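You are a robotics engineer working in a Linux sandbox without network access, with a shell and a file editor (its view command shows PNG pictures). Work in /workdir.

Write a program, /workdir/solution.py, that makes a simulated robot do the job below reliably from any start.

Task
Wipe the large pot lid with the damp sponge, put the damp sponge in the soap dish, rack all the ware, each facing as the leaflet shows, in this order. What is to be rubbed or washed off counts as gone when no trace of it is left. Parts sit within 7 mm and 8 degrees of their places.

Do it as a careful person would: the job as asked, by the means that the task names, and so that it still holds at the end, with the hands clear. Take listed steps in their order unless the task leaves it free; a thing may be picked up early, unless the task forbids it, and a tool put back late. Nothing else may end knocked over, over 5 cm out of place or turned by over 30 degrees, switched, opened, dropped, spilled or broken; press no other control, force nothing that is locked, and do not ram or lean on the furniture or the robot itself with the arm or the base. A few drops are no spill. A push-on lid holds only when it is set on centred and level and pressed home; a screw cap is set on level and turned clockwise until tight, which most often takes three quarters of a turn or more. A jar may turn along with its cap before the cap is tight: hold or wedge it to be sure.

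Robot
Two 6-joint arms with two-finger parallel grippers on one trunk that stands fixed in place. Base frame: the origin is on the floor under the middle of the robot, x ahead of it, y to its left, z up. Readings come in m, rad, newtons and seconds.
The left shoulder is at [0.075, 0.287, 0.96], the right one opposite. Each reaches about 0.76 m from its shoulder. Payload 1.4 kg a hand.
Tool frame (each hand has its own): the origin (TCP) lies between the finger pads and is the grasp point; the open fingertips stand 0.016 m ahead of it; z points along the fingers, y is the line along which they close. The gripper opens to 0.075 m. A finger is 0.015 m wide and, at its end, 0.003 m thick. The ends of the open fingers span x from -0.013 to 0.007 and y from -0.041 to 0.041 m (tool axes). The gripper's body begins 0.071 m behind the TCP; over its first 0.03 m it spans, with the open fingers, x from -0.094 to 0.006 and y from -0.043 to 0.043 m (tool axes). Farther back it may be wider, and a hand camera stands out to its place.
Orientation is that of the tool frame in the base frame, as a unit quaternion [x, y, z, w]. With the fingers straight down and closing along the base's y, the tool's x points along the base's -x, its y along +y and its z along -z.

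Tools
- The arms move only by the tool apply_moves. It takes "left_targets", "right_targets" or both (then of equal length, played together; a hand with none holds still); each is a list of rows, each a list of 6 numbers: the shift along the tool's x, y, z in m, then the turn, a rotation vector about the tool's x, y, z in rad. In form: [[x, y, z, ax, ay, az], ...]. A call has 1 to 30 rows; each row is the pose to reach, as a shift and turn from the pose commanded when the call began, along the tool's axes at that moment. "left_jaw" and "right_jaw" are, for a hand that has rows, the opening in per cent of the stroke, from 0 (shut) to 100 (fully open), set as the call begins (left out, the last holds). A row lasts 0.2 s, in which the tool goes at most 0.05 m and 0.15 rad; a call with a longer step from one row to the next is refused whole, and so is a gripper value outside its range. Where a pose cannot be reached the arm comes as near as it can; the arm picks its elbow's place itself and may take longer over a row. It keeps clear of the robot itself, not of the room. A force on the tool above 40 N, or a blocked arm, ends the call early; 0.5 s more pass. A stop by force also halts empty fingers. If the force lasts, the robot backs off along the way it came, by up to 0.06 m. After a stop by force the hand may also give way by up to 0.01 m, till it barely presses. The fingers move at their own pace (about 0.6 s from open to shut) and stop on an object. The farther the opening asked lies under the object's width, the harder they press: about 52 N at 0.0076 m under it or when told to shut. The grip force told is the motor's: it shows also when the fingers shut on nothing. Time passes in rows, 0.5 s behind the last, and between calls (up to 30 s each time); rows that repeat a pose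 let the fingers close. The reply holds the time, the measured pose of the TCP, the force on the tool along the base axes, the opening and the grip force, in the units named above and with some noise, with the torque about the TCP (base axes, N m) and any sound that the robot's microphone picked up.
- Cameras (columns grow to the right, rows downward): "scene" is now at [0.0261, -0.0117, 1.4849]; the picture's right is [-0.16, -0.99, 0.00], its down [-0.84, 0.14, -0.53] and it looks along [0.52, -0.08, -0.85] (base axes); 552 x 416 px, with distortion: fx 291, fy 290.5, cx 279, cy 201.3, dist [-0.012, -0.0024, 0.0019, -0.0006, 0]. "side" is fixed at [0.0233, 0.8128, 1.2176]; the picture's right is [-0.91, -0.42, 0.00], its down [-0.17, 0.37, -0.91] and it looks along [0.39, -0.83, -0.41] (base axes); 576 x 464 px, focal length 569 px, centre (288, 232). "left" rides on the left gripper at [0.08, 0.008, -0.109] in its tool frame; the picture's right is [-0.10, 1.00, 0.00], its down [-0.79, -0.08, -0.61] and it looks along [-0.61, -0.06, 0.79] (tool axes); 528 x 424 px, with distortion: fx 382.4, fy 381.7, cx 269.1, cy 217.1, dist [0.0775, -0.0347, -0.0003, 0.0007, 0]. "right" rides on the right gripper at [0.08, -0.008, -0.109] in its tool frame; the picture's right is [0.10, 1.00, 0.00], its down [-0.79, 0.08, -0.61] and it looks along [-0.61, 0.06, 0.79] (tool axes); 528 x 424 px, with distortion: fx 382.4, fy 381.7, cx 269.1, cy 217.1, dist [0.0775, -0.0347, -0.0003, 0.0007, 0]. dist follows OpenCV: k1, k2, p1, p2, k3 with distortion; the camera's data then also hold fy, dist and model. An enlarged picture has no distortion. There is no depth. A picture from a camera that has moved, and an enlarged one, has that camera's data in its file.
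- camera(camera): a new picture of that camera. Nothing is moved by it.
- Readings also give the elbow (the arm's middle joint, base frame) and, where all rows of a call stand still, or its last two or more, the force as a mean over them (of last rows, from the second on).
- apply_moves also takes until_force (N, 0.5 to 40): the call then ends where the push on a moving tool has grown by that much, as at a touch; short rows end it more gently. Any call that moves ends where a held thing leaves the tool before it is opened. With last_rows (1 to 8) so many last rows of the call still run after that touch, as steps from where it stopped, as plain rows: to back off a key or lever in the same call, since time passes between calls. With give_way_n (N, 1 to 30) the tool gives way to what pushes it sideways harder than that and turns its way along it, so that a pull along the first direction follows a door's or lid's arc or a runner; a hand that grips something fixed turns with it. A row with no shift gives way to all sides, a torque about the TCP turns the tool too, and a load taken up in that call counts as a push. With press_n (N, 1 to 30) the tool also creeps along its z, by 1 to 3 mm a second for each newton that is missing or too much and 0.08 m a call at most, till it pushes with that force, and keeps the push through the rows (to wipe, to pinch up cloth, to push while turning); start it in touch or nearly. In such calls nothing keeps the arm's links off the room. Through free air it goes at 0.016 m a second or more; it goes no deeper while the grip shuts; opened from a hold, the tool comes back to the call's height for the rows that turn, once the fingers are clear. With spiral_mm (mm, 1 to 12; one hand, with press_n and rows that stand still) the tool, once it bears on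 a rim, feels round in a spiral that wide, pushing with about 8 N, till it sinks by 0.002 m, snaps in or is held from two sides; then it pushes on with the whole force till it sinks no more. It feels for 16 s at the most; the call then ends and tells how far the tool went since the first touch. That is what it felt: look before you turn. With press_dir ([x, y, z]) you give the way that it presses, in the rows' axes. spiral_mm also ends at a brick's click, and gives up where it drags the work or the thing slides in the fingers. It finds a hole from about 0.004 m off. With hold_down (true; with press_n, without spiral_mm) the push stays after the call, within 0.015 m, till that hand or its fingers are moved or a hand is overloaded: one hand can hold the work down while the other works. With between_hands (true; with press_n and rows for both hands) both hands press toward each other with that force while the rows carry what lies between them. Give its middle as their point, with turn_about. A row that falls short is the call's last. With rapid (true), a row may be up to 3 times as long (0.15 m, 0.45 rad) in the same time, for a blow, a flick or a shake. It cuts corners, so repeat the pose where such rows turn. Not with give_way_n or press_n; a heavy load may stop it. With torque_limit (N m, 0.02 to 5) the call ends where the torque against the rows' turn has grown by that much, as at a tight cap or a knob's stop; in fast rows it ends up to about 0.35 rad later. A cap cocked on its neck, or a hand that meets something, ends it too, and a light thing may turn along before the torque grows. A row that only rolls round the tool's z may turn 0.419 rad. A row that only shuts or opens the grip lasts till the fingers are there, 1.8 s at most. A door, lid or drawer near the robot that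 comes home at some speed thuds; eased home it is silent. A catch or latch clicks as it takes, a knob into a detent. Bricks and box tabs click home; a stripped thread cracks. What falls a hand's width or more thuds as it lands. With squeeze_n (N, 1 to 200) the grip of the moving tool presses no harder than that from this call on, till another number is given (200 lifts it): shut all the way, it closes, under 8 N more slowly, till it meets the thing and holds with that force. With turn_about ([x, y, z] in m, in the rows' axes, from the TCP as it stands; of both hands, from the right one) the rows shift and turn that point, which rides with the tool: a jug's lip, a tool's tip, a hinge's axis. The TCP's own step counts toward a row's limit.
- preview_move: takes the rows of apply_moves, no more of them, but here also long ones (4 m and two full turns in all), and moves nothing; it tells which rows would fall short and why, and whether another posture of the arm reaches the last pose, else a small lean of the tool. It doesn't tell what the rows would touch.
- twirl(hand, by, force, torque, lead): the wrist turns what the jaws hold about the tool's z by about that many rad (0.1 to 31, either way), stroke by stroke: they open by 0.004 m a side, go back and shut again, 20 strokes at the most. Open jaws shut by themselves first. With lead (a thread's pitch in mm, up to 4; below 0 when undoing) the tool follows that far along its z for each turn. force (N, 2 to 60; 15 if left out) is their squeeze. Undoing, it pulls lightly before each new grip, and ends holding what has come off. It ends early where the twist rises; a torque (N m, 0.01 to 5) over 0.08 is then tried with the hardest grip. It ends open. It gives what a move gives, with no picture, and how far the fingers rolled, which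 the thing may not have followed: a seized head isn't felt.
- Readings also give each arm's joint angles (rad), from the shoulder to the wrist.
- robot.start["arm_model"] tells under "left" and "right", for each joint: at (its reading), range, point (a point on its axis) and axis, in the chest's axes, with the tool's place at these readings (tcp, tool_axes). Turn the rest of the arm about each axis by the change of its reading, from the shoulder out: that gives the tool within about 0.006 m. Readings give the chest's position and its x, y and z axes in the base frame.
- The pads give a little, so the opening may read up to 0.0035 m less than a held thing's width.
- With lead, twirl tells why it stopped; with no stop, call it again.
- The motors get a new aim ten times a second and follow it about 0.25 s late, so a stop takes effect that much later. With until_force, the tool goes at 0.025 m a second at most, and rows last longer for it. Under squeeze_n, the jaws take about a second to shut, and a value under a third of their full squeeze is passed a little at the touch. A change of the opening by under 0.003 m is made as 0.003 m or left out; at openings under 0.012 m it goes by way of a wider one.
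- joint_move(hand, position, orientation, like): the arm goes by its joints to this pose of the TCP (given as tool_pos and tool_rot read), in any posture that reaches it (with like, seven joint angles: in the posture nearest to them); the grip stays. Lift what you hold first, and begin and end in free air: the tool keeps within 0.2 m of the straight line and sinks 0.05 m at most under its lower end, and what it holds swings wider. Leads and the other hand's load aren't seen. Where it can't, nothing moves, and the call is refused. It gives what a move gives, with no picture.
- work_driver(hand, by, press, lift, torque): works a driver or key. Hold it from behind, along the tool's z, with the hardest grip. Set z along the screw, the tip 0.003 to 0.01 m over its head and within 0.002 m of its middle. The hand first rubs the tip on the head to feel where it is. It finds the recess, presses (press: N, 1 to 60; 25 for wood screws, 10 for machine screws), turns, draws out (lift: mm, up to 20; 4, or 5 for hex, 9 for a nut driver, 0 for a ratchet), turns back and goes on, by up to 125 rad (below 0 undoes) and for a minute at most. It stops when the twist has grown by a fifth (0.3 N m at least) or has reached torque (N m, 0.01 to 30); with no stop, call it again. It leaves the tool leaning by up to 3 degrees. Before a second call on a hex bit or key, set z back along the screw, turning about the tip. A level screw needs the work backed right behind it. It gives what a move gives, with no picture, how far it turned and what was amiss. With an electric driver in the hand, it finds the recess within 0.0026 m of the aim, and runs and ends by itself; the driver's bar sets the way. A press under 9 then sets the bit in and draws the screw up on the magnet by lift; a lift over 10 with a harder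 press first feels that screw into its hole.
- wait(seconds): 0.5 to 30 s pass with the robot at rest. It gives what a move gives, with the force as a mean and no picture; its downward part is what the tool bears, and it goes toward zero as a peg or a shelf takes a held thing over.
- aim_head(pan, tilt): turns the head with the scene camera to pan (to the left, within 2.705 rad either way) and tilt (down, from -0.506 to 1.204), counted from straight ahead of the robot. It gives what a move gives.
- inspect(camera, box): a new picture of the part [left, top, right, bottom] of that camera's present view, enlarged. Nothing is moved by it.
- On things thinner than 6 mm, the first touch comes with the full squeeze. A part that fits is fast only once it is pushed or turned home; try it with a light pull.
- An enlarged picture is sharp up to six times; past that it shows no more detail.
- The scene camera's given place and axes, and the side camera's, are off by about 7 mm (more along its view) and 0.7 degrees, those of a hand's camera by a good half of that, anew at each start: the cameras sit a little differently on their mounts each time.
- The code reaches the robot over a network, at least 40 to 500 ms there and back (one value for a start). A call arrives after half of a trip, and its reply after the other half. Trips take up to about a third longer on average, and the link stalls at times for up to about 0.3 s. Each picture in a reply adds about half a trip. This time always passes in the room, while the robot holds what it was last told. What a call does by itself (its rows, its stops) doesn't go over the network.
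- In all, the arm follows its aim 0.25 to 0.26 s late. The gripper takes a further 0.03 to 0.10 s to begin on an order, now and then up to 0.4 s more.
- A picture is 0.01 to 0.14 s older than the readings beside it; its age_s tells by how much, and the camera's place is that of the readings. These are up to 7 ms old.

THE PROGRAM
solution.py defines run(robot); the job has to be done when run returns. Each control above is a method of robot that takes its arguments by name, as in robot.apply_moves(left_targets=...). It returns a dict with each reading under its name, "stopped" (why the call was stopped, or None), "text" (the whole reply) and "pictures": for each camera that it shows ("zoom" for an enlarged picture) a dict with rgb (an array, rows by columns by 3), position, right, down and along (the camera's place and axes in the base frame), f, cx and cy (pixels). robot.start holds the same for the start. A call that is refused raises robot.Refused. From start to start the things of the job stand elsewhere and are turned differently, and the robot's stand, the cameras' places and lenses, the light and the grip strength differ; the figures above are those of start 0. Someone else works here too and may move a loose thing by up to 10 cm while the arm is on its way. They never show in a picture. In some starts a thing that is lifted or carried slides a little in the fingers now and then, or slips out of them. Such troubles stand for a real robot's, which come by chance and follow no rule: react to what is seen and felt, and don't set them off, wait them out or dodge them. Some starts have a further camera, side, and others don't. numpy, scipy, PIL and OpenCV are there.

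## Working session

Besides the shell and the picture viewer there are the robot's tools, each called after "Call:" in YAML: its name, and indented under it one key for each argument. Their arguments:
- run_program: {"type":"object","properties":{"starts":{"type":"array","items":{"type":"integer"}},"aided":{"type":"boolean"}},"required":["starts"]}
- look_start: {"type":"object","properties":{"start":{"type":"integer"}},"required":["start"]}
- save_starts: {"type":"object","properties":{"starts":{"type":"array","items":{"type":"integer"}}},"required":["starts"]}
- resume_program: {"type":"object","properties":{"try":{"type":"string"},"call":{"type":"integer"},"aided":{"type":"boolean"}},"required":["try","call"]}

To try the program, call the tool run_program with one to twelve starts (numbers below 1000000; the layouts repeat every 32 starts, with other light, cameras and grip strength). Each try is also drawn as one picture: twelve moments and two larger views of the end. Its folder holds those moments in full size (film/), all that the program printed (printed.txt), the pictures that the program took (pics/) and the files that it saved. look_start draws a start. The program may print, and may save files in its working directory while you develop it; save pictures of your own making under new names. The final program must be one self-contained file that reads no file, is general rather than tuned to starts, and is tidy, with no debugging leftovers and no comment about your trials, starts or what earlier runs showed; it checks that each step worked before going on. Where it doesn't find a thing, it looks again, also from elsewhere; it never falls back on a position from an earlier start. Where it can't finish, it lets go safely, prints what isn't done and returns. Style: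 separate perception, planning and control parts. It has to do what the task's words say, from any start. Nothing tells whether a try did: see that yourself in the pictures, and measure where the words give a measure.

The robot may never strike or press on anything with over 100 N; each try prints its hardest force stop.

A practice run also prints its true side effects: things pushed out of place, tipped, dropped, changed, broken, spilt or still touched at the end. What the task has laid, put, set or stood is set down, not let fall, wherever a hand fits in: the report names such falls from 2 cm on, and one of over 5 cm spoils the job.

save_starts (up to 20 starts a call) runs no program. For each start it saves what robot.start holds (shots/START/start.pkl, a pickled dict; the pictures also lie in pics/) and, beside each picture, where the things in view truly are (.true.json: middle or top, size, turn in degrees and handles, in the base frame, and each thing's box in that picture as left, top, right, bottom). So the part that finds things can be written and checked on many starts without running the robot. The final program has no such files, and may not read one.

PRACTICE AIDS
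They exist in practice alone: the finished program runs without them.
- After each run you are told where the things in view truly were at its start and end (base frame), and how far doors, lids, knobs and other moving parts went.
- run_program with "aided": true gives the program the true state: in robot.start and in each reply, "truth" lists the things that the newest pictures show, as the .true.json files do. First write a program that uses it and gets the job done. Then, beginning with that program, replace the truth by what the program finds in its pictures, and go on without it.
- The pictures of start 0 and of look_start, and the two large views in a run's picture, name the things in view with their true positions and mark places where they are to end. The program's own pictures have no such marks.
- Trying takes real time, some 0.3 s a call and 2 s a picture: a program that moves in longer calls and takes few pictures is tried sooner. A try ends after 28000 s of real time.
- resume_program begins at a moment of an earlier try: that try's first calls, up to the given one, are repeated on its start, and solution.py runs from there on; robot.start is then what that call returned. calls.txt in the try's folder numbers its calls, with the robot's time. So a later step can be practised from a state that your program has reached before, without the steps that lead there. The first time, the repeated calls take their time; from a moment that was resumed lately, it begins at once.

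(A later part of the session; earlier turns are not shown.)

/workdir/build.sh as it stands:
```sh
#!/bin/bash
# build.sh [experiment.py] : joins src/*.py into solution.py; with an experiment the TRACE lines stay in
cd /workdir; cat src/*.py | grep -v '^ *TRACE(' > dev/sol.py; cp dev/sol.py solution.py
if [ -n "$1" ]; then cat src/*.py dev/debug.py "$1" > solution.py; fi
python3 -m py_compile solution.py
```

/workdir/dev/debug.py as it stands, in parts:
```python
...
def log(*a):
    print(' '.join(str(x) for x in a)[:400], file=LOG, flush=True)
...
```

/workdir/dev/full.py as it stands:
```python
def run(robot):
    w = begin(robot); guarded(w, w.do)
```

Call:
run_program:
  starts: [97,102,108,113,119,122,125,126,96,98,99,100]

```text
start 97: the program ran to its end; ended at 1593 s after 903 calls; force stops 0; side effects: none; picture: runs/044_start97/film.png
truly, at the start (base frame, m): 
truly, at the end (base frame, m): damp sponge middle [0.43, 0.043, 0.76]; large pot lid middle [0.745, 0.12, 0.84], turned 107.0 degrees; soap dish top [0.431, 0.042, 0.744], turned 93.0 degrees; dish drainer middle [0.65, 0.0, 0.773], turned -90.0 degrees; small pot lid middle [0.684, 0.12, 0.826], turned 83.0 degrees; steel snack plate middle [0.533, 0.12, 0.828], turned 97.0 degrees; steel snack plate middle [0.583, 0.12, 0.827], turned 87.0 degrees; steel snack plate middle [0.633, 0.12, 0.827], turned -98.0 degrees; steel tea tumbler middle [0.653, -0.022, 0.799], turned 132.0 degrees; steel tea tumbler middle [0.651, -0.173, 0.799], turned 38.0 degrees; steel tea tumbler middle [0.651, -0.098, 0.799], turned 77.0 degrees; steel chutney bowl middle [0.561, -0.097, 0.774], turned 74.0 degrees; steel chutney bowl middle [0.556, -0.177, 0.774], turned -144.0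 degrees; steel chutney bowl middle [0.561, -0.021, 0.774], turned -179.0 degrees; cutlery cup middle [0.742, -0.098, 0.801], turned -78.0 degrees
Trouble: the fingers do not get round the plate.
The job is done.

start 102: the program ran to its end; ended at 1280 s after 870 calls; force stops 0; side effects: none; picture: runs/044_start102/film.png
truly, at the start (base frame, m): 
truly, at the end (base frame, m): damp sponge middle [0.374, 0.109, 0.76]; large pot lid middle [0.731, 0.183, 0.84], turned -128.0 degrees; soap dish top [0.377, 0.107, 0.744], turned -75.0 degrees; dish drainer middle [0.655, 0.051, 0.773], turned -82.0 degrees; small pot lid middle [0.671, 0.175, 0.826], turned 87.0 degrees; steel snack plate middle [0.62, 0.167, 0.828], turned -52.0 degrees; steel snack plate middle [0.521, 0.153, 0.827], turned -82.0 degrees; steel snack plate middle [0.571, 0.16, 0.827], turned -81.0 degrees; steel tea tumbler middle [0.657, 0.027, 0.799], turned 171.0 degrees; steel tea tumbler middle [0.68, -0.123, 0.799], turned 61.0 degrees; steel tea tumbler middle [0.67, -0.045, 0.799], turned 64.0 degrees; steel chutney bowl middle [0.567, 0.017, 0.774], turned 66.0 degrees; steel chutney bowl middle [0.589, -0.135, 0.774], turned 101.0 degrees; steel chutney bowl middle [0.579, -0.061, 0.774], turned -127.0 degrees; cutlery cup middle [0.759, -0.034, 0.801], turned 19.0 degrees
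Trouble: the fingers do not get round the plate.
The job is done.

start 108: the program ran to its end; ended at 1541 s after 873 calls; force stops 0; side effects: none; picture: runs/044_start108/film.png
truly, at the start (base frame, m): 
truly, at the end (base frame, m): damp sponge middle [0.416, -0.003, 0.76]; large pot lid middle [0.735, 0.123, 0.84], turned -85.0 degrees; soap dish top [0.416, -0.004, 0.744], turned -116.0 degrees; dish drainer middle [0.651, -0.005, 0.773], turned -85.0 degrees; small pot lid middle [0.675, 0.118, 0.826], turned 108.0 degrees; steel snack plate middle [0.624, 0.114, 0.828], turned -87.0 degrees; steel snack plate middle [0.574, 0.109, 0.827], turned 109.0 degrees; steel snack plate middle [0.527, 0.106, 0.828], turned 90.0 degrees; steel tea tumbler middle [0.668, -0.18, 0.799], turned 112.0 degrees; steel tea tumbler middle [0.662, -0.102, 0.799], turned 48.0 degrees; steel tea tumbler middle [0.651, -0.026, 0.799], turned 44.0 degrees; steel chutney bowl middle [0.569, -0.11, 0.774], turned 68.0 degrees; steel chutney bowl middle [0.563, -0.032, 0.774], turned 84.0 degrees; steel chutney bowl middle [0.574, -0.188, 0.774], turned 90.0 degrees; cutlery cup middle [0.75, -0.095, 0.801], turned -136.0 degrees
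Trouble: the bowl is not in the fingers.
The job is done.

start 113: the program ran to its end; ended at 1307 s after 879 calls; force stops 0; side effects: none; picture: runs/044_start113/film.png
truly, at the start (base frame, m): 
truly, at the end (base frame, m): damp sponge middle [0.393, -0.008, 0.76]; large pot lid middle [0.719, 0.07, 0.841], turned -91.0 degrees; soap dish top [0.393, -0.009, 0.744], turned -90.0 degrees; dish drainer middle [0.622, -0.047, 0.773], turned -91.0 degrees; small pot lid middle [0.659, 0.072, 0.826], turned 65.0 degrees; steel snack plate middle [0.608, 0.073, 0.828], turned -78.0 degrees; steel snack plate middle [0.558, 0.074, 0.828], turned 82.0 degrees; steel snack plate middle [0.508, 0.076, 0.827], turned 91.0 degrees; steel tea tumbler middle [0.624, -0.07, 0.799], turned 56.0 degrees; steel tea tumbler middle [0.623, -0.148, 0.799], turned 95.0 degrees; steel tea tumbler middle [0.619, -0.225, 0.799], turned 147.0 degrees; steel chutney bowl middle [0.531, -0.067, 0.774], turned -135.0 degrees; steel chutney bowl middle [0.528, -0.142, 0.774], turned 64.0 degrees; steel chutney bowl middle [0.524, -0.22, 0.774], turned 153.0 degrees; cutlery cup middle [0.713, -0.148, 0.801], turned -52.0 degrees
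The job is done.

start 119: the program ran to its end; ended at 1915 s after 1073 calls; force stops 0; side effects: none; picture: runs/044_start119/film.png
truly, at the start (base frame, m): 
truly, at the end (base frame, m): damp sponge middle [0.391, 0.008, 0.76]; large pot lid middle [0.735, 0.116, 0.841], turned 90.0 degrees; soap dish top [0.394, 0.008, 0.744], turned -2.0 degrees; dish drainer middle [0.635, 0.001, 0.773], turned -93.0 degrees; small pot lid middle [0.675, 0.119, 0.826], turned -88.0 degrees; steel snack plate middle [0.573, 0.124, 0.828], turned 78.0 degrees; steel snack plate middle [0.623, 0.122, 0.828], turned -96.0 degrees; steel snack plate middle [0.523, 0.127, 0.828], turned -83.0 degrees; steel tea tumbler middle [0.631, -0.022, 0.799], turned -165.0 degrees; steel tea tumbler middle [0.63, -0.174, 0.799], turned 79.0 degrees; steel tea tumbler middle [0.63, -0.095, 0.799], turned 30.0 degrees; steel chutney bowl middle [0.537, -0.168, 0.774], turned -139.0 degrees; steel chutney bowl middle [0.543, -0.015, 0.774], turned -180.0 degrees; steel chutney bowl middle [0.54, -0.093, 0.774], turned -144.0 degrees; cutlery cup middle [0.723, -0.102, 0.801], turned 1.0 degrees
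Trouble: the fingers do not get round the plate.
Trouble: the plate does not go into its place.
Trouble: the fingers do not get round the plate.
The job is done.

start 122: the program ran to its end; ended at 1765 s after 1180 calls; force stops 0; side effects: none; picture: runs/044_start122/film.png
truly, at the start (base frame, m): 
truly, at the end (base frame, m): damp sponge middle [0.37, -0.015, 0.76]; large pot lid middle [0.692, 0.06, 0.841], turned -84.0 degrees; soap dish top [0.371, -0.015, 0.744], turned -84.0 degrees; dish drainer middle [0.596, -0.059, 0.773], turned -91.0 degrees; small pot lid middle [0.632, 0.061, 0.826], turned 14.0 degrees; steel snack plate middle [0.581, 0.061, 0.828], turned -87.0 degrees; steel snack plate middle [0.531, 0.062, 0.827], turned -90.0 degrees; steel snack plate middle [0.481, 0.063, 0.828], turned 91.0 degrees; steel tea tumbler middle [0.599, -0.08, 0.799], turned 34.0 degrees; steel tea tumbler middle [0.598, -0.157, 0.799], turned 105.0 degrees; steel tea tumbler middle [0.596, -0.234, 0.799], turned 107.0 degrees; steel chutney bowl middle [0.504, -0.158, 0.774], turned -133.0 degrees; steel chutney bowl middle [0.501, -0.233, 0.774], turned 2.0 degrees; steel chutney bowl middle [0.507, -0.08, 0.774], turned -147.0 degrees; cutlery cup middle [0.687, -0.159, 0.801], turned 39.0 degrees
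Trouble: the left arm was stopped on its way.
Trouble: the right arm was stopped on its way.
Trouble: the fingers do not get round the plate.
Trouble: the right arm was stopped on its way.
The job is done.

start 125: the program ran to its end; ended at 1281 s after 944 calls; force stops 0; side effects: none; picture: runs/044_start125/film.png
truly, at the start (base frame, m): 
truly, at the end (base frame, m): damp sponge middle [0.43, -0.013, 0.76]; large pot lid middle [0.748, 0.066, 0.84], turned -90.0 degrees; soap dish top [0.433, -0.016, 0.744], turned -94.0 degrees; dish drainer middle [0.652, -0.052, 0.773], turned -90.0 degrees; small pot lid middle [0.688, 0.068, 0.826], turned 74.0 degrees; steel snack plate middle [0.636, 0.068, 0.828], turned 86.0 degrees; steel snack plate middle [0.536, 0.068, 0.828], turned -83.0 degrees; steel snack plate middle [0.586, 0.068, 0.828], turned 88.0 degrees; steel tea tumbler middle [0.654, -0.074, 0.799], turned 130.0 degrees; steel tea tumbler middle [0.652, -0.152, 0.799], turned 104.0 degrees; steel tea tumbler middle [0.655, -0.228, 0.799], turned 128.0 degrees; steel chutney bowl middle [0.558, -0.229, 0.774], turned 110.0 degrees; steel chutney bowl middle [0.562, -0.073, 0.774], turned 69.0 degrees; steel chutney bowl middle [0.562, -0.149, 0.774], turned 110.0 degrees; cutlery cup middle [0.744, -0.152, 0.801], turned 174.0 degrees
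The job is done.

start 126: the program ran to its end; ended at 1793 s after 1023 calls; force stops 0; side effects: none; picture: runs/044_start126/film.png
truly, at the start (base frame, m): 
truly, at the end (base frame, m): damp sponge middle [0.377, -0.029, 0.76]; large pot lid middle [0.724, 0.057, 0.841], turned 116.0 degrees; soap dish top [0.381, -0.029, 0.744], turned -178.0 degrees; dish drainer middle [0.622, -0.056, 0.773], turned -94.0 degrees; small pot lid middle [0.665, 0.062, 0.826], turned -107.0 degrees; steel snack plate middle [0.613, 0.065, 0.828], turned -86.0 degrees; steel snack plate middle [0.514, 0.072, 0.828], turned -99.0 degrees; steel snack plate middle [0.564, 0.069, 0.828], turned -93.0 degrees; steel tea tumbler middle [0.62, -0.077, 0.799], turned 107.0 degrees; steel tea tumbler middle [0.616, -0.154, 0.799], turned 42.0 degrees; steel tea tumbler middle [0.61, -0.231, 0.799], turned 95.0 degrees; steel chutney bowl middle [0.525, -0.146, 0.774], turned -164.0 degrees; steel chutney bowl middle [0.516, -0.224, 0.774], turned 93.0 degrees; steel chutney bowl middle [0.528, -0.071, 0.774], turned -161.0 degrees; cutlery cup middle [0.707, -0.161, 0.801], turned -65.0 degrees
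Trouble: the fingers do not get round the plate.
The job is done.

start 96: the program ran to its end; ended at 1423 s after 786 calls; force stops 0; side effects: none; picture: runs/044_start96/film.png
truly, at the start (base frame, m): 
truly, at the end (base frame, m): damp sponge middle [0.368, -0.12, 0.76]; large pot lid middle [0.715, -0.021, 0.841], turned 96.0 degrees; soap dish top [0.369, -0.118, 0.744], turned -91.0 degrees; dish drainer middle [0.619, -0.14, 0.773], turned -91.0 degrees; small pot lid middle [0.655, -0.02, 0.826], turned 88.0 degrees; steel snack plate middle [0.603, -0.02, 0.827], turned 97.0 degrees; steel snack plate middle [0.553, -0.019, 0.828], turned -83.0 degrees; steel snack plate middle [0.503, -0.018, 0.827], turned 94.0 degrees; steel tea tumbler middle [0.62, -0.317, 0.799], turned 76.0 degrees; steel tea tumbler middle [0.621, -0.161, 0.799], turned 139.0 degrees; steel tea tumbler middle [0.62, -0.239, 0.799], turned 118.0 degrees; steel chutney bowl middle [0.529, -0.236, 0.774], turned -143.0 degrees; steel chutney bowl middle [0.527, -0.315, 0.774], turned -132.0 degrees; steel chutney bowl middle [0.529, -0.16, 0.774], turned -157.0 degrees; cutlery cup middle [0.711, -0.24, 0.801], turned -176.0 degrees
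The job is done.

start 98: the program ran to its end; ended at 2017 s after 1347 calls; force stops 0; side effects: none; picture: runs/044_start98/film.png
truly, at the start (base frame, m): 
truly, at the end (base frame, m): damp sponge middle [0.417, 0.052, 0.76]; large pot lid middle [0.717, 0.129, 0.841], turned 150.0 degrees; soap dish top [0.415, 0.053, 0.744], turned -91.0 degrees; dish drainer middle [0.625, 0.007, 0.773], turned -89.0 degrees; small pot lid middle [0.657, 0.128, 0.826], turned 75.0 degrees; steel snack plate middle [0.605, 0.126, 0.827], turned 96.0 degrees; steel snack plate middle [0.505, 0.124, 0.828], turned -113.0 degrees; steel snack plate middle [0.555, 0.125, 0.827], turned 90.0 degrees; steel tea tumbler middle [0.628, -0.165, 0.799], turned -55.0 degrees; steel tea tumbler middle [0.623, -0.015, 0.799], turned 29.0 degrees; steel tea tumbler middle [0.628, -0.09, 0.799], turned 73.0 degrees; steel chutney bowl middle [0.538, -0.093, 0.774], turned -142.0 degrees; steel chutney bowl middle [0.538, -0.171, 0.774], turned -119.0 degrees; steel chutney bowl middle [0.532, -0.017, 0.774], turned -161.0 degrees; cutlery cup middle [0.718, -0.09, 0.801], turned 1.0 degrees
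Trouble: the tumbler is not where it was.
Trouble: the right arm was stopped on its way.
Trouble: the right arm was stopped on its way.
Trouble: the right arm was stopped on its way.
Trouble: the right arm was stopped on its way.
Trouble: there is no way to the place of the cutlery cup.
Trouble: the left arm was stopped on its way.
Trouble: the fingers do not get round the plate.
Trouble: the fingers do not get round the plate.
The job is done.

start 99: the program ran to its end; ended at 1368 s after 835 calls; force stops 0; side effects: none; picture: runs/044_start99/film.png
truly, at the start (base frame, m): 
truly, at the end (base frame, m): 
Trouble: the stain does not come off.
Trouble: the stain does not come off.
Trouble: the fingers do not get round the sponge.
Trouble: the fingers do not get round the sponge.
Trouble: the fingers do not get round the sponge.
Not done: wiping the large lid; putting the sponge in the soap dish; racking a large lid; racking a small lid; racking a plate; racking a plate; racking a plate; racking a tumbler; racking a tumbler; racking a tumbler; racking a bowl; racking a bowl; racking a bowl; racking a cutlery cup.

start 100: the program ran to its end; ended at 1466 s after 933 calls; force stops 0; side effects: none; picture: runs/044_start100/film.png
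truly, at the start (base frame, m): 
truly, at the end (base frame, m): damp sponge middle [0.325, -0.094, 0.76]; large pot lid middle [0.664, -0.036, 0.841], turned -89.0 degrees; soap dish top [0.325, -0.095, 0.744], turned -88.0 degrees; dish drainer middle [0.568, -0.155, 0.773], turned -91.0 degrees; small pot lid middle [0.604, -0.035, 0.826], turned 73.0 degrees; steel snack plate middle [0.552, -0.035, 0.828], turned -91.0 degrees; steel snack plate middle [0.503, -0.034, 0.828], turned -81.0 degrees; steel snack plate middle [0.452, -0.034, 0.828], turned 97.0 degrees; steel tea tumbler middle [0.569, -0.178, 0.799], turned 103.0 degrees; steel tea tumbler middle [0.566, -0.331, 0.799], turned 50.0 degrees; steel tea tumbler middle [0.568, -0.253, 0.799], turned 143.0 degrees; steel chutney bowl middle [0.478, -0.175, 0.774], turned -150.0 degrees; steel chutney bowl middle [0.475, -0.251, 0.774], turned 90.0 degrees; steel chutney bowl middle [0.474, -0.329, 0.774], turned -126.0 degrees; cutlery cup middle [0.66, -0.255, 0.801], turned -161.0 degrees
Trouble: the tumbler is not in the fingers.
Trouble: the tumbler does not go into its place.
Trouble: the right arm was stopped on its way.
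The job is done.
```

View /workdir/runs/044_start99/film.png

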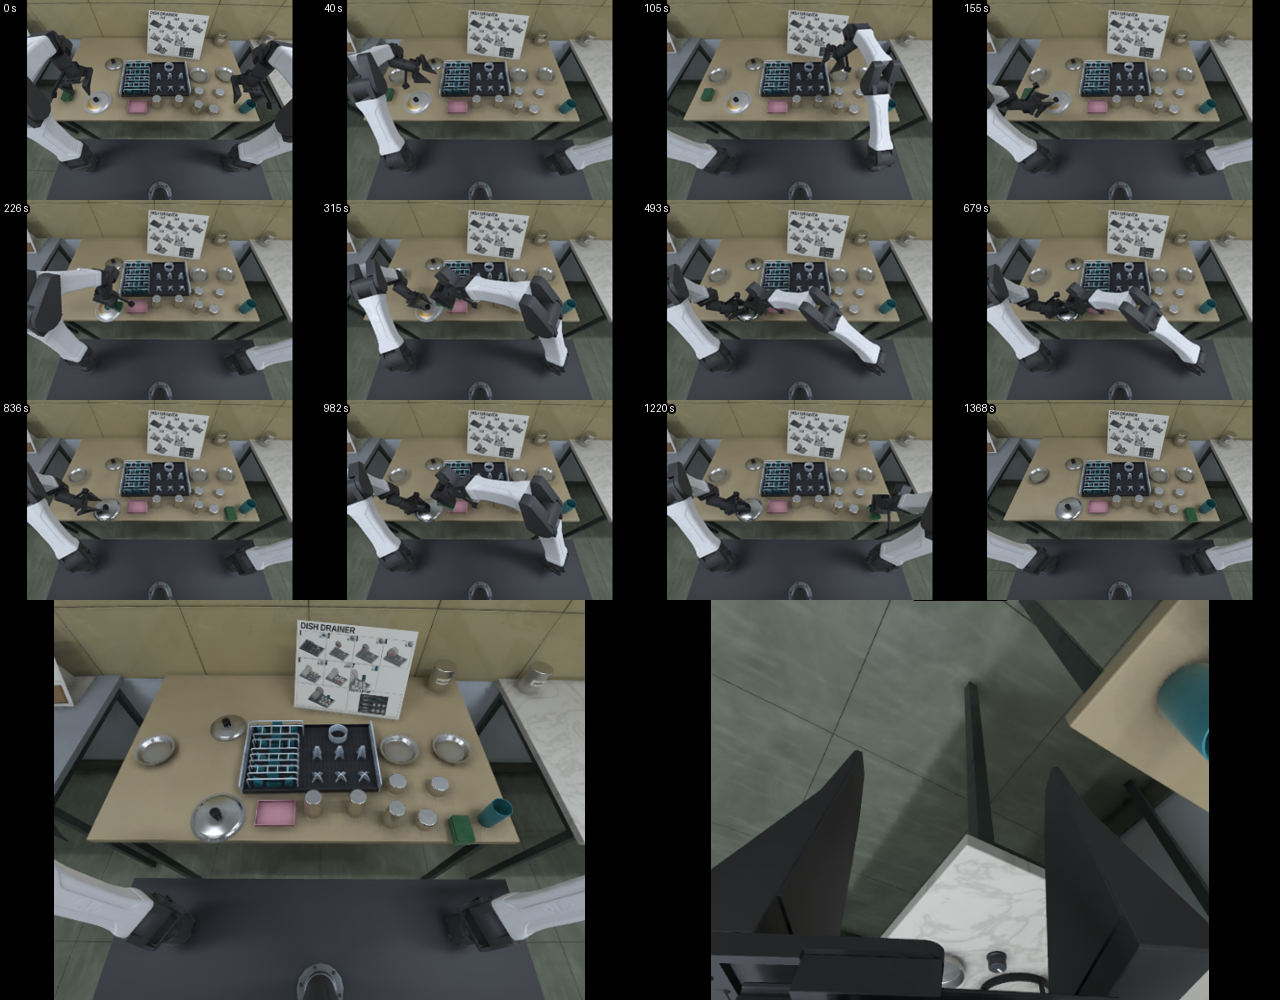

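```bash
cd /workdir && ls runs/044_start99 | head; ls runs/044_start99/pics | wc -l; sed -n '150,175p' runs/044_start99/calls.txt | cut -c1-200; grep -c . runs/044_start98/calls.txt; grep -i -n 'stop' runs/044_start98/calls.txt | cut -c1-200 | head -30; cat m.sh
```

```text
calls.txt
film
film.png
pics
printed.txt
solution.py
406
150 287.5 s apply_moves
151 288.4 s apply_moves
152 289.6 s apply_moves
153 292.5 s apply_moves
154 294.0 s apply_moves
155 296.5 s apply_moves
156 297.7 s apply_moves
157 301.0 s apply_moves
158 301.3 s camera
159 302.4 s apply_moves
160 303.4 s apply_moves
161 305.5 s apply_moves
162 307.1 s apply_moves
163 310.2 s apply_moves
164 311.3 s apply_moves
165 314.7 s apply_moves
166 315.0 s camera
167 316.2 s apply_moves
168 318.5 s apply_moves
169 319.4 s apply_moves
170 322.6 s apply_moves
171 323.7 s apply_moves
172 327.0 s apply_moves
173 328.0 s apply_moves
174 328.2 s camera
175 329.4 s apply_moves
1347
#!/bin/bash
# m.sh rundir pattern cols [w h]
python3 - "$@" <<'P'
import sys,glob,cv2,numpy as np
d,pat,cols=sys.argv[1],sys.argv[2],int(sys.argv[3])
fs=sorted(set(f for p in pat.split(',') for f in glob.glob(f'/workdir/runs/{d}/{p}') if not f.endswith('pkl')))
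ims=[cv2.imread(f) for f in fs]
W=int(sys.argv[4]) if len(sys.argv)>4 else ims[0].shape[1];H=int(W*ims[0].shape[0]/ims[0].shape[1])
ims=[cv2.resize(i,(W,H),interpolation=cv2.INTER_AREA) for i in ims]
for i,f in zip(ims,fs): cv2.putText(i,f.split('/')[-1][:-4],(4,14),0,0.5,(0,0,255),1,cv2.LINE_AA)
while len(ims)%cols: ims.append(ims[0]*0)
cv2.imwrite('/workdir/pics/m.png',np.vstack([np.hstack(ims[i:i+cols]) for i in range(0,len(ims),cols)]));print(len(fs))
P
```

```bash
cd /workdir && grep camera runs/044_start99/calls.txt | awk '{printf "%s:%d ",$1,$2}'; echo; ls runs/044_start99/pics | grep -E 'left|right' | grep png | tr '\n' ' ' | sed 's/.png//g' | cut -c1-1500
```

```text
3:6 22:26 24:34 26:40 28:48 30:54 33:65 36:75 40:90 42:98 44:105 46:112 49:122 52:131 54:138 58:152 61:155 69:171 96:200 99:204 112:226 113:226 122:249 126:253 139:275 145:281 158:301 166:315 174:328 188:355 206:385 235:435 253:466 270:495 280:515 286:524 298:541 312:567 329:596 345:625 363:656 380:685 394:712 415:752 430:777 433:786 445:804 470:833 475:838 484:852 511:883 515:888 527:911 528:912 536:923 540:928 552:949 557:954 568:971 588:1004 607:1044 626:1075 644:1106 657:1132 672:1159 689:1189 702:1211 705:1220 735:1260 741:1267 769:1299 775:1306 803:1339 809:1345 
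000_left 000_right 025_left 028_left 031_left 034_left 037_left 041_left 045_left 051_right 054_right 057_right 060_right 064_right 068_right 071_right 076_left 080_left 089_left 119_left 122_left 137_left 138_left 148_right 153_right 167_left 174_left 188_left 197_left 205_left 221_left 240_left 271_left 290_left 309_left 319_left 326_left 338_left 353_left 371_left 388_left 407_left 425_left 439_left 461_left 477_left 480_right 493_left 518_left 524_left 533_left 561_right 565_right 577_right 578_right 586_right 590_right 603_left 608_left 619_left 640_left 660_left 679_left 698_left 711_left 727_left 744_left 757_left 761_right 791_right 797_right 826_right 832_right 860_right 866_right 
```

```bash
cd /workdir && ./m.sh 044_start99 'pics/205_left.png,pics/319_left.png,pics/477_left.png,pics/757_left.png,pics/761_right.png,pics/791_right.png,pics/797_right.png,pics/826_right.png,pics/832_right.png' 3
```

```text
9
```

View /workdir/pics/m.png

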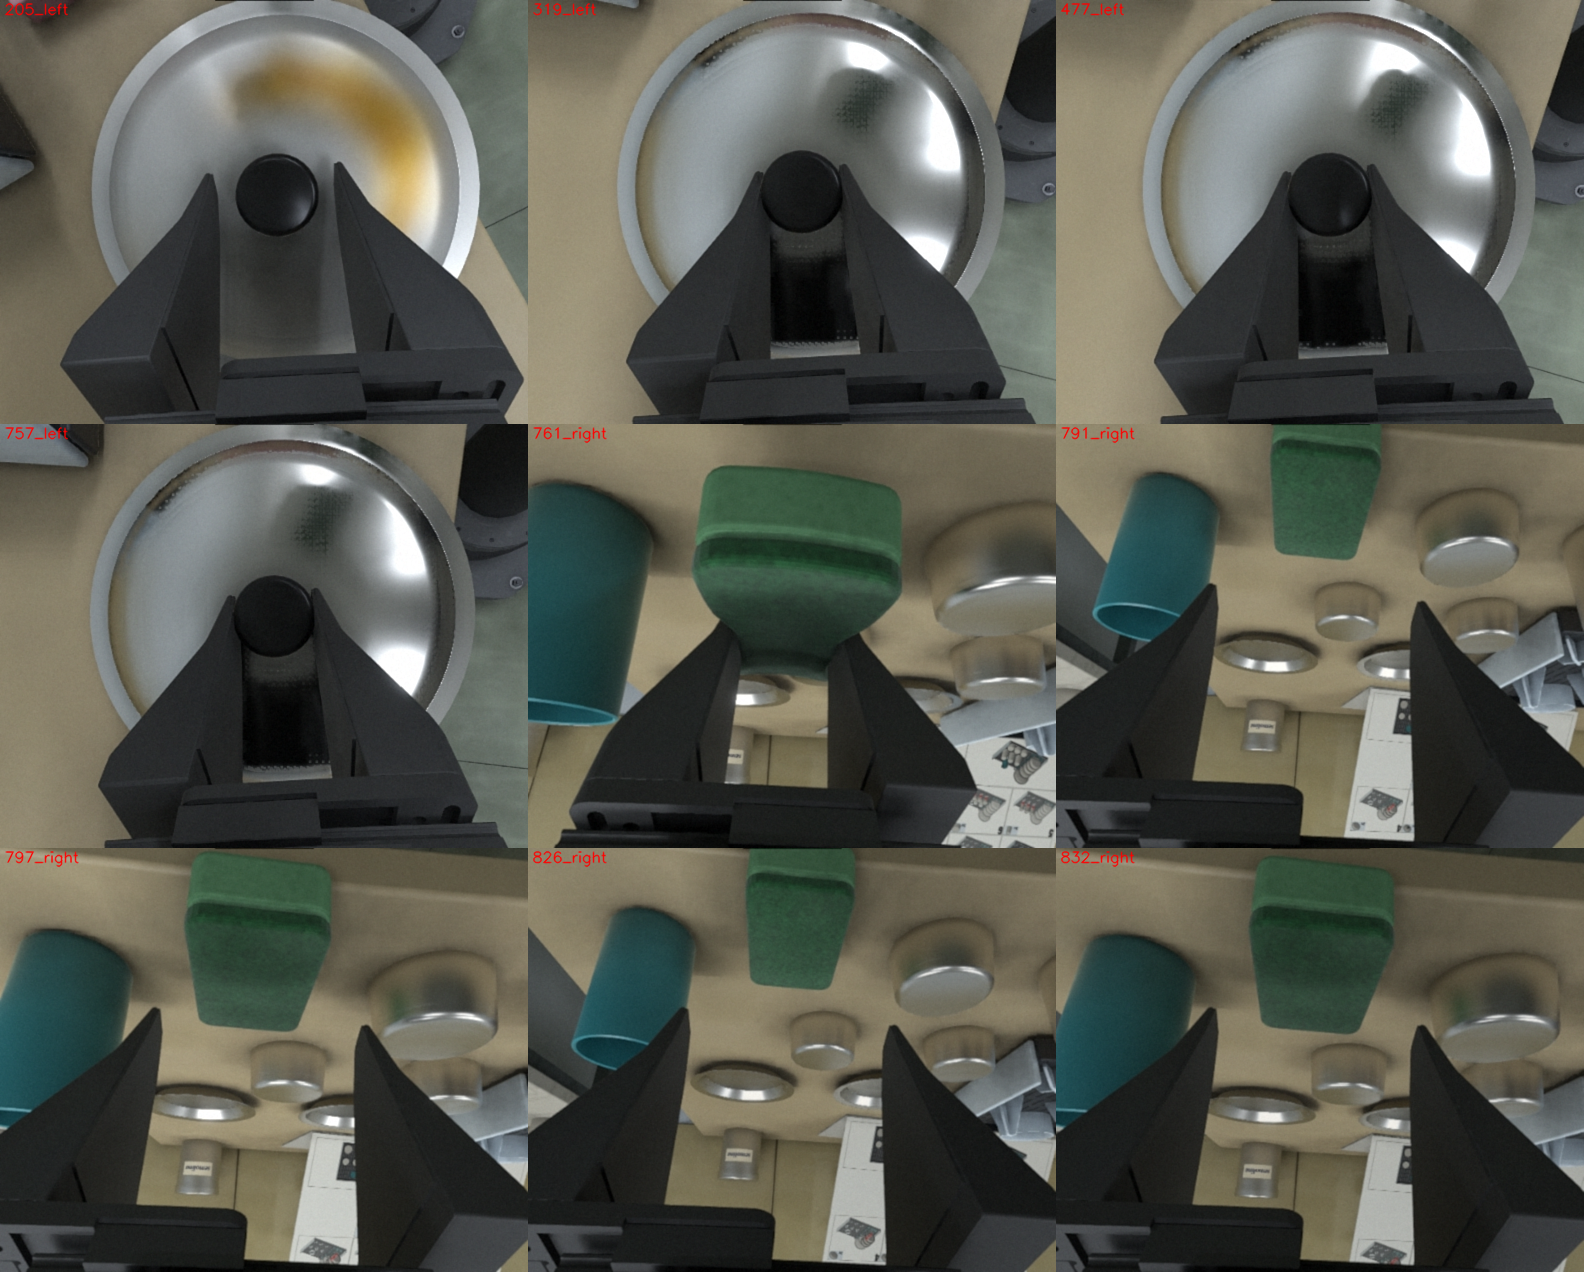

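```bash
cd /workdir/dev && export OMP_NUM_THREADS=1 && cat > t61.py <<'E'
from off import *
import re
for d in sorted(glob.glob('/workdir/runs/04[12]_*'))+sorted(glob.glob('/workdir/runs/039_*')):
    if not os.path.exists(d+'/log.txt'): continue
    o=[]
    for l in open(d+'/log.txt'):
        m=re.match(r'\s*clean\? (\d+) \[(.*?)\] (d\d+)',l)
        if m:
            im=cv2.imread(f'{d}/{m[3]}_clean.jpg').astype(float)
            o.append('%5.1f/%3d/%3d'%(float(m[2].split()[1]),np.median(im[285:320,255:285]),np.median(im[60:140,170:370])))
    print(d[-11:],' | '.join(o))
E
python3 t61.py; cd .. && ./build.sh dev/full.py
```

```text
041_start64   9.1/ 20/119 |  -3.1/  5/109 |  -3.0/  5/110
041_start66   9.9/ 25/128 |  -2.6/  7/115 |  -2.4/  7/115
041_start67   7.8/ 26/127 |  -0.3/  6/114 |  -0.4/  8/129
041_start68   7.7/ 23/128 |  -0.7/  7/110 |  -0.6/  7/108
041_start69   9.5/ 23/135 |  -4.4/  5/139 |  -4.3/  6/150
041_start71   6.8/ 31/142 |  -0.3/  6/120 |  -0.1/  8/137
041_start72   9.4/ 22/129 |  -3.3/  6/131 |  -3.3/  6/124
041_start73  -1.0/  6/103 |  -2.3/  6/116 |  -2.3/  7/121
041_start74   9.5/ 20/120 |  -2.9/  6/120 |  -3.2/  5/111
041_start75  -0.0/  8/115 |  -2.9/  8/109 |  -2.9/  9/110
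041_start77   9.4/ 23/130 |  -2.3/  6/120 |  -2.0/  6/116
041_start78   9.9/ 23/107 |  -3.9/  6/112 |  -3.8/  7/117
042_start79   9.7/ 28/124 |  -3.8/  9/138 |  -3.9/  7/122
042_start80  -1.9/  6/123 |  -2.6/  5/117 |  -3.0/  5/120
042_start82  11.5/ 24/142 |  -2.3/  6/121 |  -2.2/  6/121
042_start83  10.1/ 21/116 |  -2.2/  7/119 |  -2.2/  7/122
042_start84   8.2/ 22/106 |  -0.9/  5/118 |  -0.8/  5/115
042_start85   8.4/ 30/155 |  -3.3/  8/151 |  -3.3/  8/146
042_start86   8.5/ 25/122 |  -3.4/  7/129 |  -3.4/  7/132
042_start88  10.3/ 28/145 |  -1.8/ 10/152 |  -1.8/ 12/159
042_start89   7.4/ 24/117 |   0.8/  5/121 |  -1.9/  6/111 |  -2.2/  7/113
042_start91  -0.3/  7/137 |  -1.2/  6/119 |  -1.1/  6/124
042_start92   7.3/ 30/158 |   0.3/  7/147 |   0.9/  8/154
042_start95  10.0/ 23/162 |  -3.0/  8/140 |  -2.9/  7/129
039_start33   7.2/ 30/129 |  -2.0/  7/122 |  -1.9/  6/115
039_start38   8.6/ 28/103 |  -2.6/  7/117 |  -2.6/  7/117
039_start44   6.8/ 24/109 |  -0.2/  8/113 |  -0.3/  7/110
039_start47  11.0/ 21/111 |  -3.2/  7/100 |  -3.0/  7/104
039_start48  10.3/ 24/143 |  -2.9/  6/109 |  -2.9/  8/120
039_start49   6.5/ 24/119 |  -0.8/  7/143 |  -0.8/  7/140
039_start53  10.8/ 26/140 |  -2.8/  6/135 |  -2.4/  6/130
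039_start54   7.5/ 25/138 |  -4.9/  8/133 |  -4.7/  7/125
039_start55   8.7/ 23/124 |  -2.9/  5/123 |  -2.9/  6/130
039_start58  11.6/ 30/132 |  -0.7/  9/124 |  -0.8/ 10/126
039_start61   7.2/ 13/ 89 |  -0.1/  5/ 90 |  -0.0/  5/ 84
039_start62  11.1/ 23/129 |  -2.5/  5/113 |  -2.4/  6/122
```

Call:
run_program:
  starts: [99,98,122]

```text
start 99: the program ran to its end; ended at 1488 s after 977 calls; force stops 1, the hardest at 40 N; side effects: none; picture: runs/045_start99/film.png
truly, at the start (base frame, m): 
truly, at the end (base frame, m): damp sponge middle [0.389, 0.144, 0.76]; large pot lid middle [0.697, 0.16, 0.841], turned -72.0 degrees; soap dish top [0.387, 0.142, 0.744], turned -90.0 degrees; dish drainer middle [0.605, 0.037, 0.773], turned -89.0 degrees; small pot lid middle [0.637, 0.158, 0.826], turned -53.0 degrees; steel snack plate middle [0.585, 0.157, 0.827], turned -91.0 degrees; steel snack plate middle [0.485, 0.154, 0.827], turned -84.0 degrees; steel snack plate middle [0.536, 0.155, 0.828], turned 67.0 degrees; steel tea tumbler middle [0.606, 0.016, 0.799], turned 64.0 degrees; steel tea tumbler middle [0.611, -0.061, 0.799], turned 135.0 degrees; steel tea tumbler middle [0.612, -0.139, 0.799], turned 102.0 degrees; steel chutney bowl middle [0.517, -0.063, 0.774], turned -166.0 degrees; steel chutney bowl middle [0.518, -0.141, 0.774], turned 102.0 degrees; steel chutney bowl middle [0.513, 0.014, 0.774], turned -154.0 degrees; cutlery cup middle [0.699, -0.06, 0.801], turned -61.0 degrees
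Trouble: the fingers do not get round the plate.
undone: []

start 98: the program ran to its end; ended at 2708 s after 1548 calls; force stops 0; side effects: none; picture: runs/045_start98/film.png
truly, at the start (base frame, m): 
truly, at the end (base frame, m): damp sponge middle [0.415, 0.052, 0.76]; large pot lid middle [0.719, 0.129, 0.84], turned 131.0 degrees; soap dish top [0.415, 0.053, 0.744], turned -91.0 degrees; dish drainer middle [0.626, 0.007, 0.773], turned -89.0 degrees; small pot lid middle [0.659, 0.128, 0.826], turned 75.0 degrees; steel snack plate middle [0.607, 0.127, 0.828], turned 91.0 degrees; steel snack plate middle [0.689, -0.349, 0.747], turned -81.0 degrees; steel snack plate middle [0.702, -0.526, 0.747], turned -1.0 degrees; steel tea tumbler middle [0.626, -0.013, 0.799], turned 118.0 degrees; steel tea tumbler middle [0.309, 0.114, 0.027], turned -80.0 degrees; steel tea tumbler middle [0.63, -0.09, 0.799], turned 80.0 degrees; steel chutney bowl middle [0.537, -0.17, 0.774], turned -142.0 degrees; steel chutney bowl middle [0.537, -0.093, 0.774], turned 106.0 degrees; steel chutney bowl middle [0.536, -0.014, 0.774], turned -153.0 degrees; cutlery cup middle [0.721, -0.089, 0.801], turned 146.0 degrees
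Trouble: the right arm was stopped on its way.
Trouble: the tumbler is not where it was.
Trouble: the tumbler is not where it was.
Trouble: there is no way to the place of the cutlery cup.
Trouble: the left hand cannot get there.
Trouble: the left hand cannot get there.
Trouble: the left arm was stopped on its way.
Trouble: the left hand cannot get there.
Trouble: the tumbler is not where it was.
Trouble: the fingers do not get round the tumbler.
Trouble: the tumbler is not where it was.
Trouble: the tumbler is not where it was.
Trouble: the fingers do not get round the plate.
Trouble: the right hand cannot get there.
Trouble: the right hand cannot get there.
Trouble: the fingers do not get round the plate.
Trouble: the fingers do not get round the plate.
Trouble: the fingers do not get round the plate.
Trouble: the right hand cannot get there.
Trouble: the fingers do not get round the plate.
undone: ['racking a plate', 'racking a plate', 'racking a tumbler']

start 122: the program ran to its end; ended at 1877 s after 1276 calls; force stops 0; side effects: none; picture: runs/045_start122/film.png
truly, at the start (base frame, m): 
truly, at the end (base frame, m): damp sponge middle [0.376, -0.016, 0.76]; large pot lid middle [0.692, 0.06, 0.841], turned -86.0 degrees; soap dish top [0.371, -0.015, 0.744], turned -84.0 degrees; dish drainer middle [0.596, -0.059, 0.773], turned -91.0 degrees; small pot lid middle [0.632, 0.061, 0.826], turned 13.0 degrees; steel snack plate middle [0.581, 0.061, 0.827], turned -96.0 degrees; steel snack plate middle [0.532, 0.062, 0.827], turned 78.0 degrees; steel snack plate middle [0.481, 0.063, 0.828], turned 92.0 degrees; steel tea tumbler middle [0.595, -0.084, 0.799], turned 33.0 degrees; steel tea tumbler middle [0.595,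 -0.158, 0.799], turned 106.0 degrees; steel tea tumbler middle [0.597, -0.235, 0.799], turned 102.0 degrees; steel chutney bowl middle [0.503, -0.157, 0.774], turned -138.0 degrees; steel chutney bowl middle [0.502, -0.233, 0.774], turned -72.0 degrees; steel chutney bowl middle [0.506, -0.082, 0.774], turned -147.0 degrees; cutlery cup middle [0.686, -0.159, 0.801], turned -142.0 degrees
Trouble: the fingers do not get round the plate.
Trouble: the right arm was stopped on its way.
Trouble: the right arm was stopped on its way.
Trouble: the right arm was stopped on its way.
Trouble: there is no way to the place of the cutlery cup.
undone: []
```

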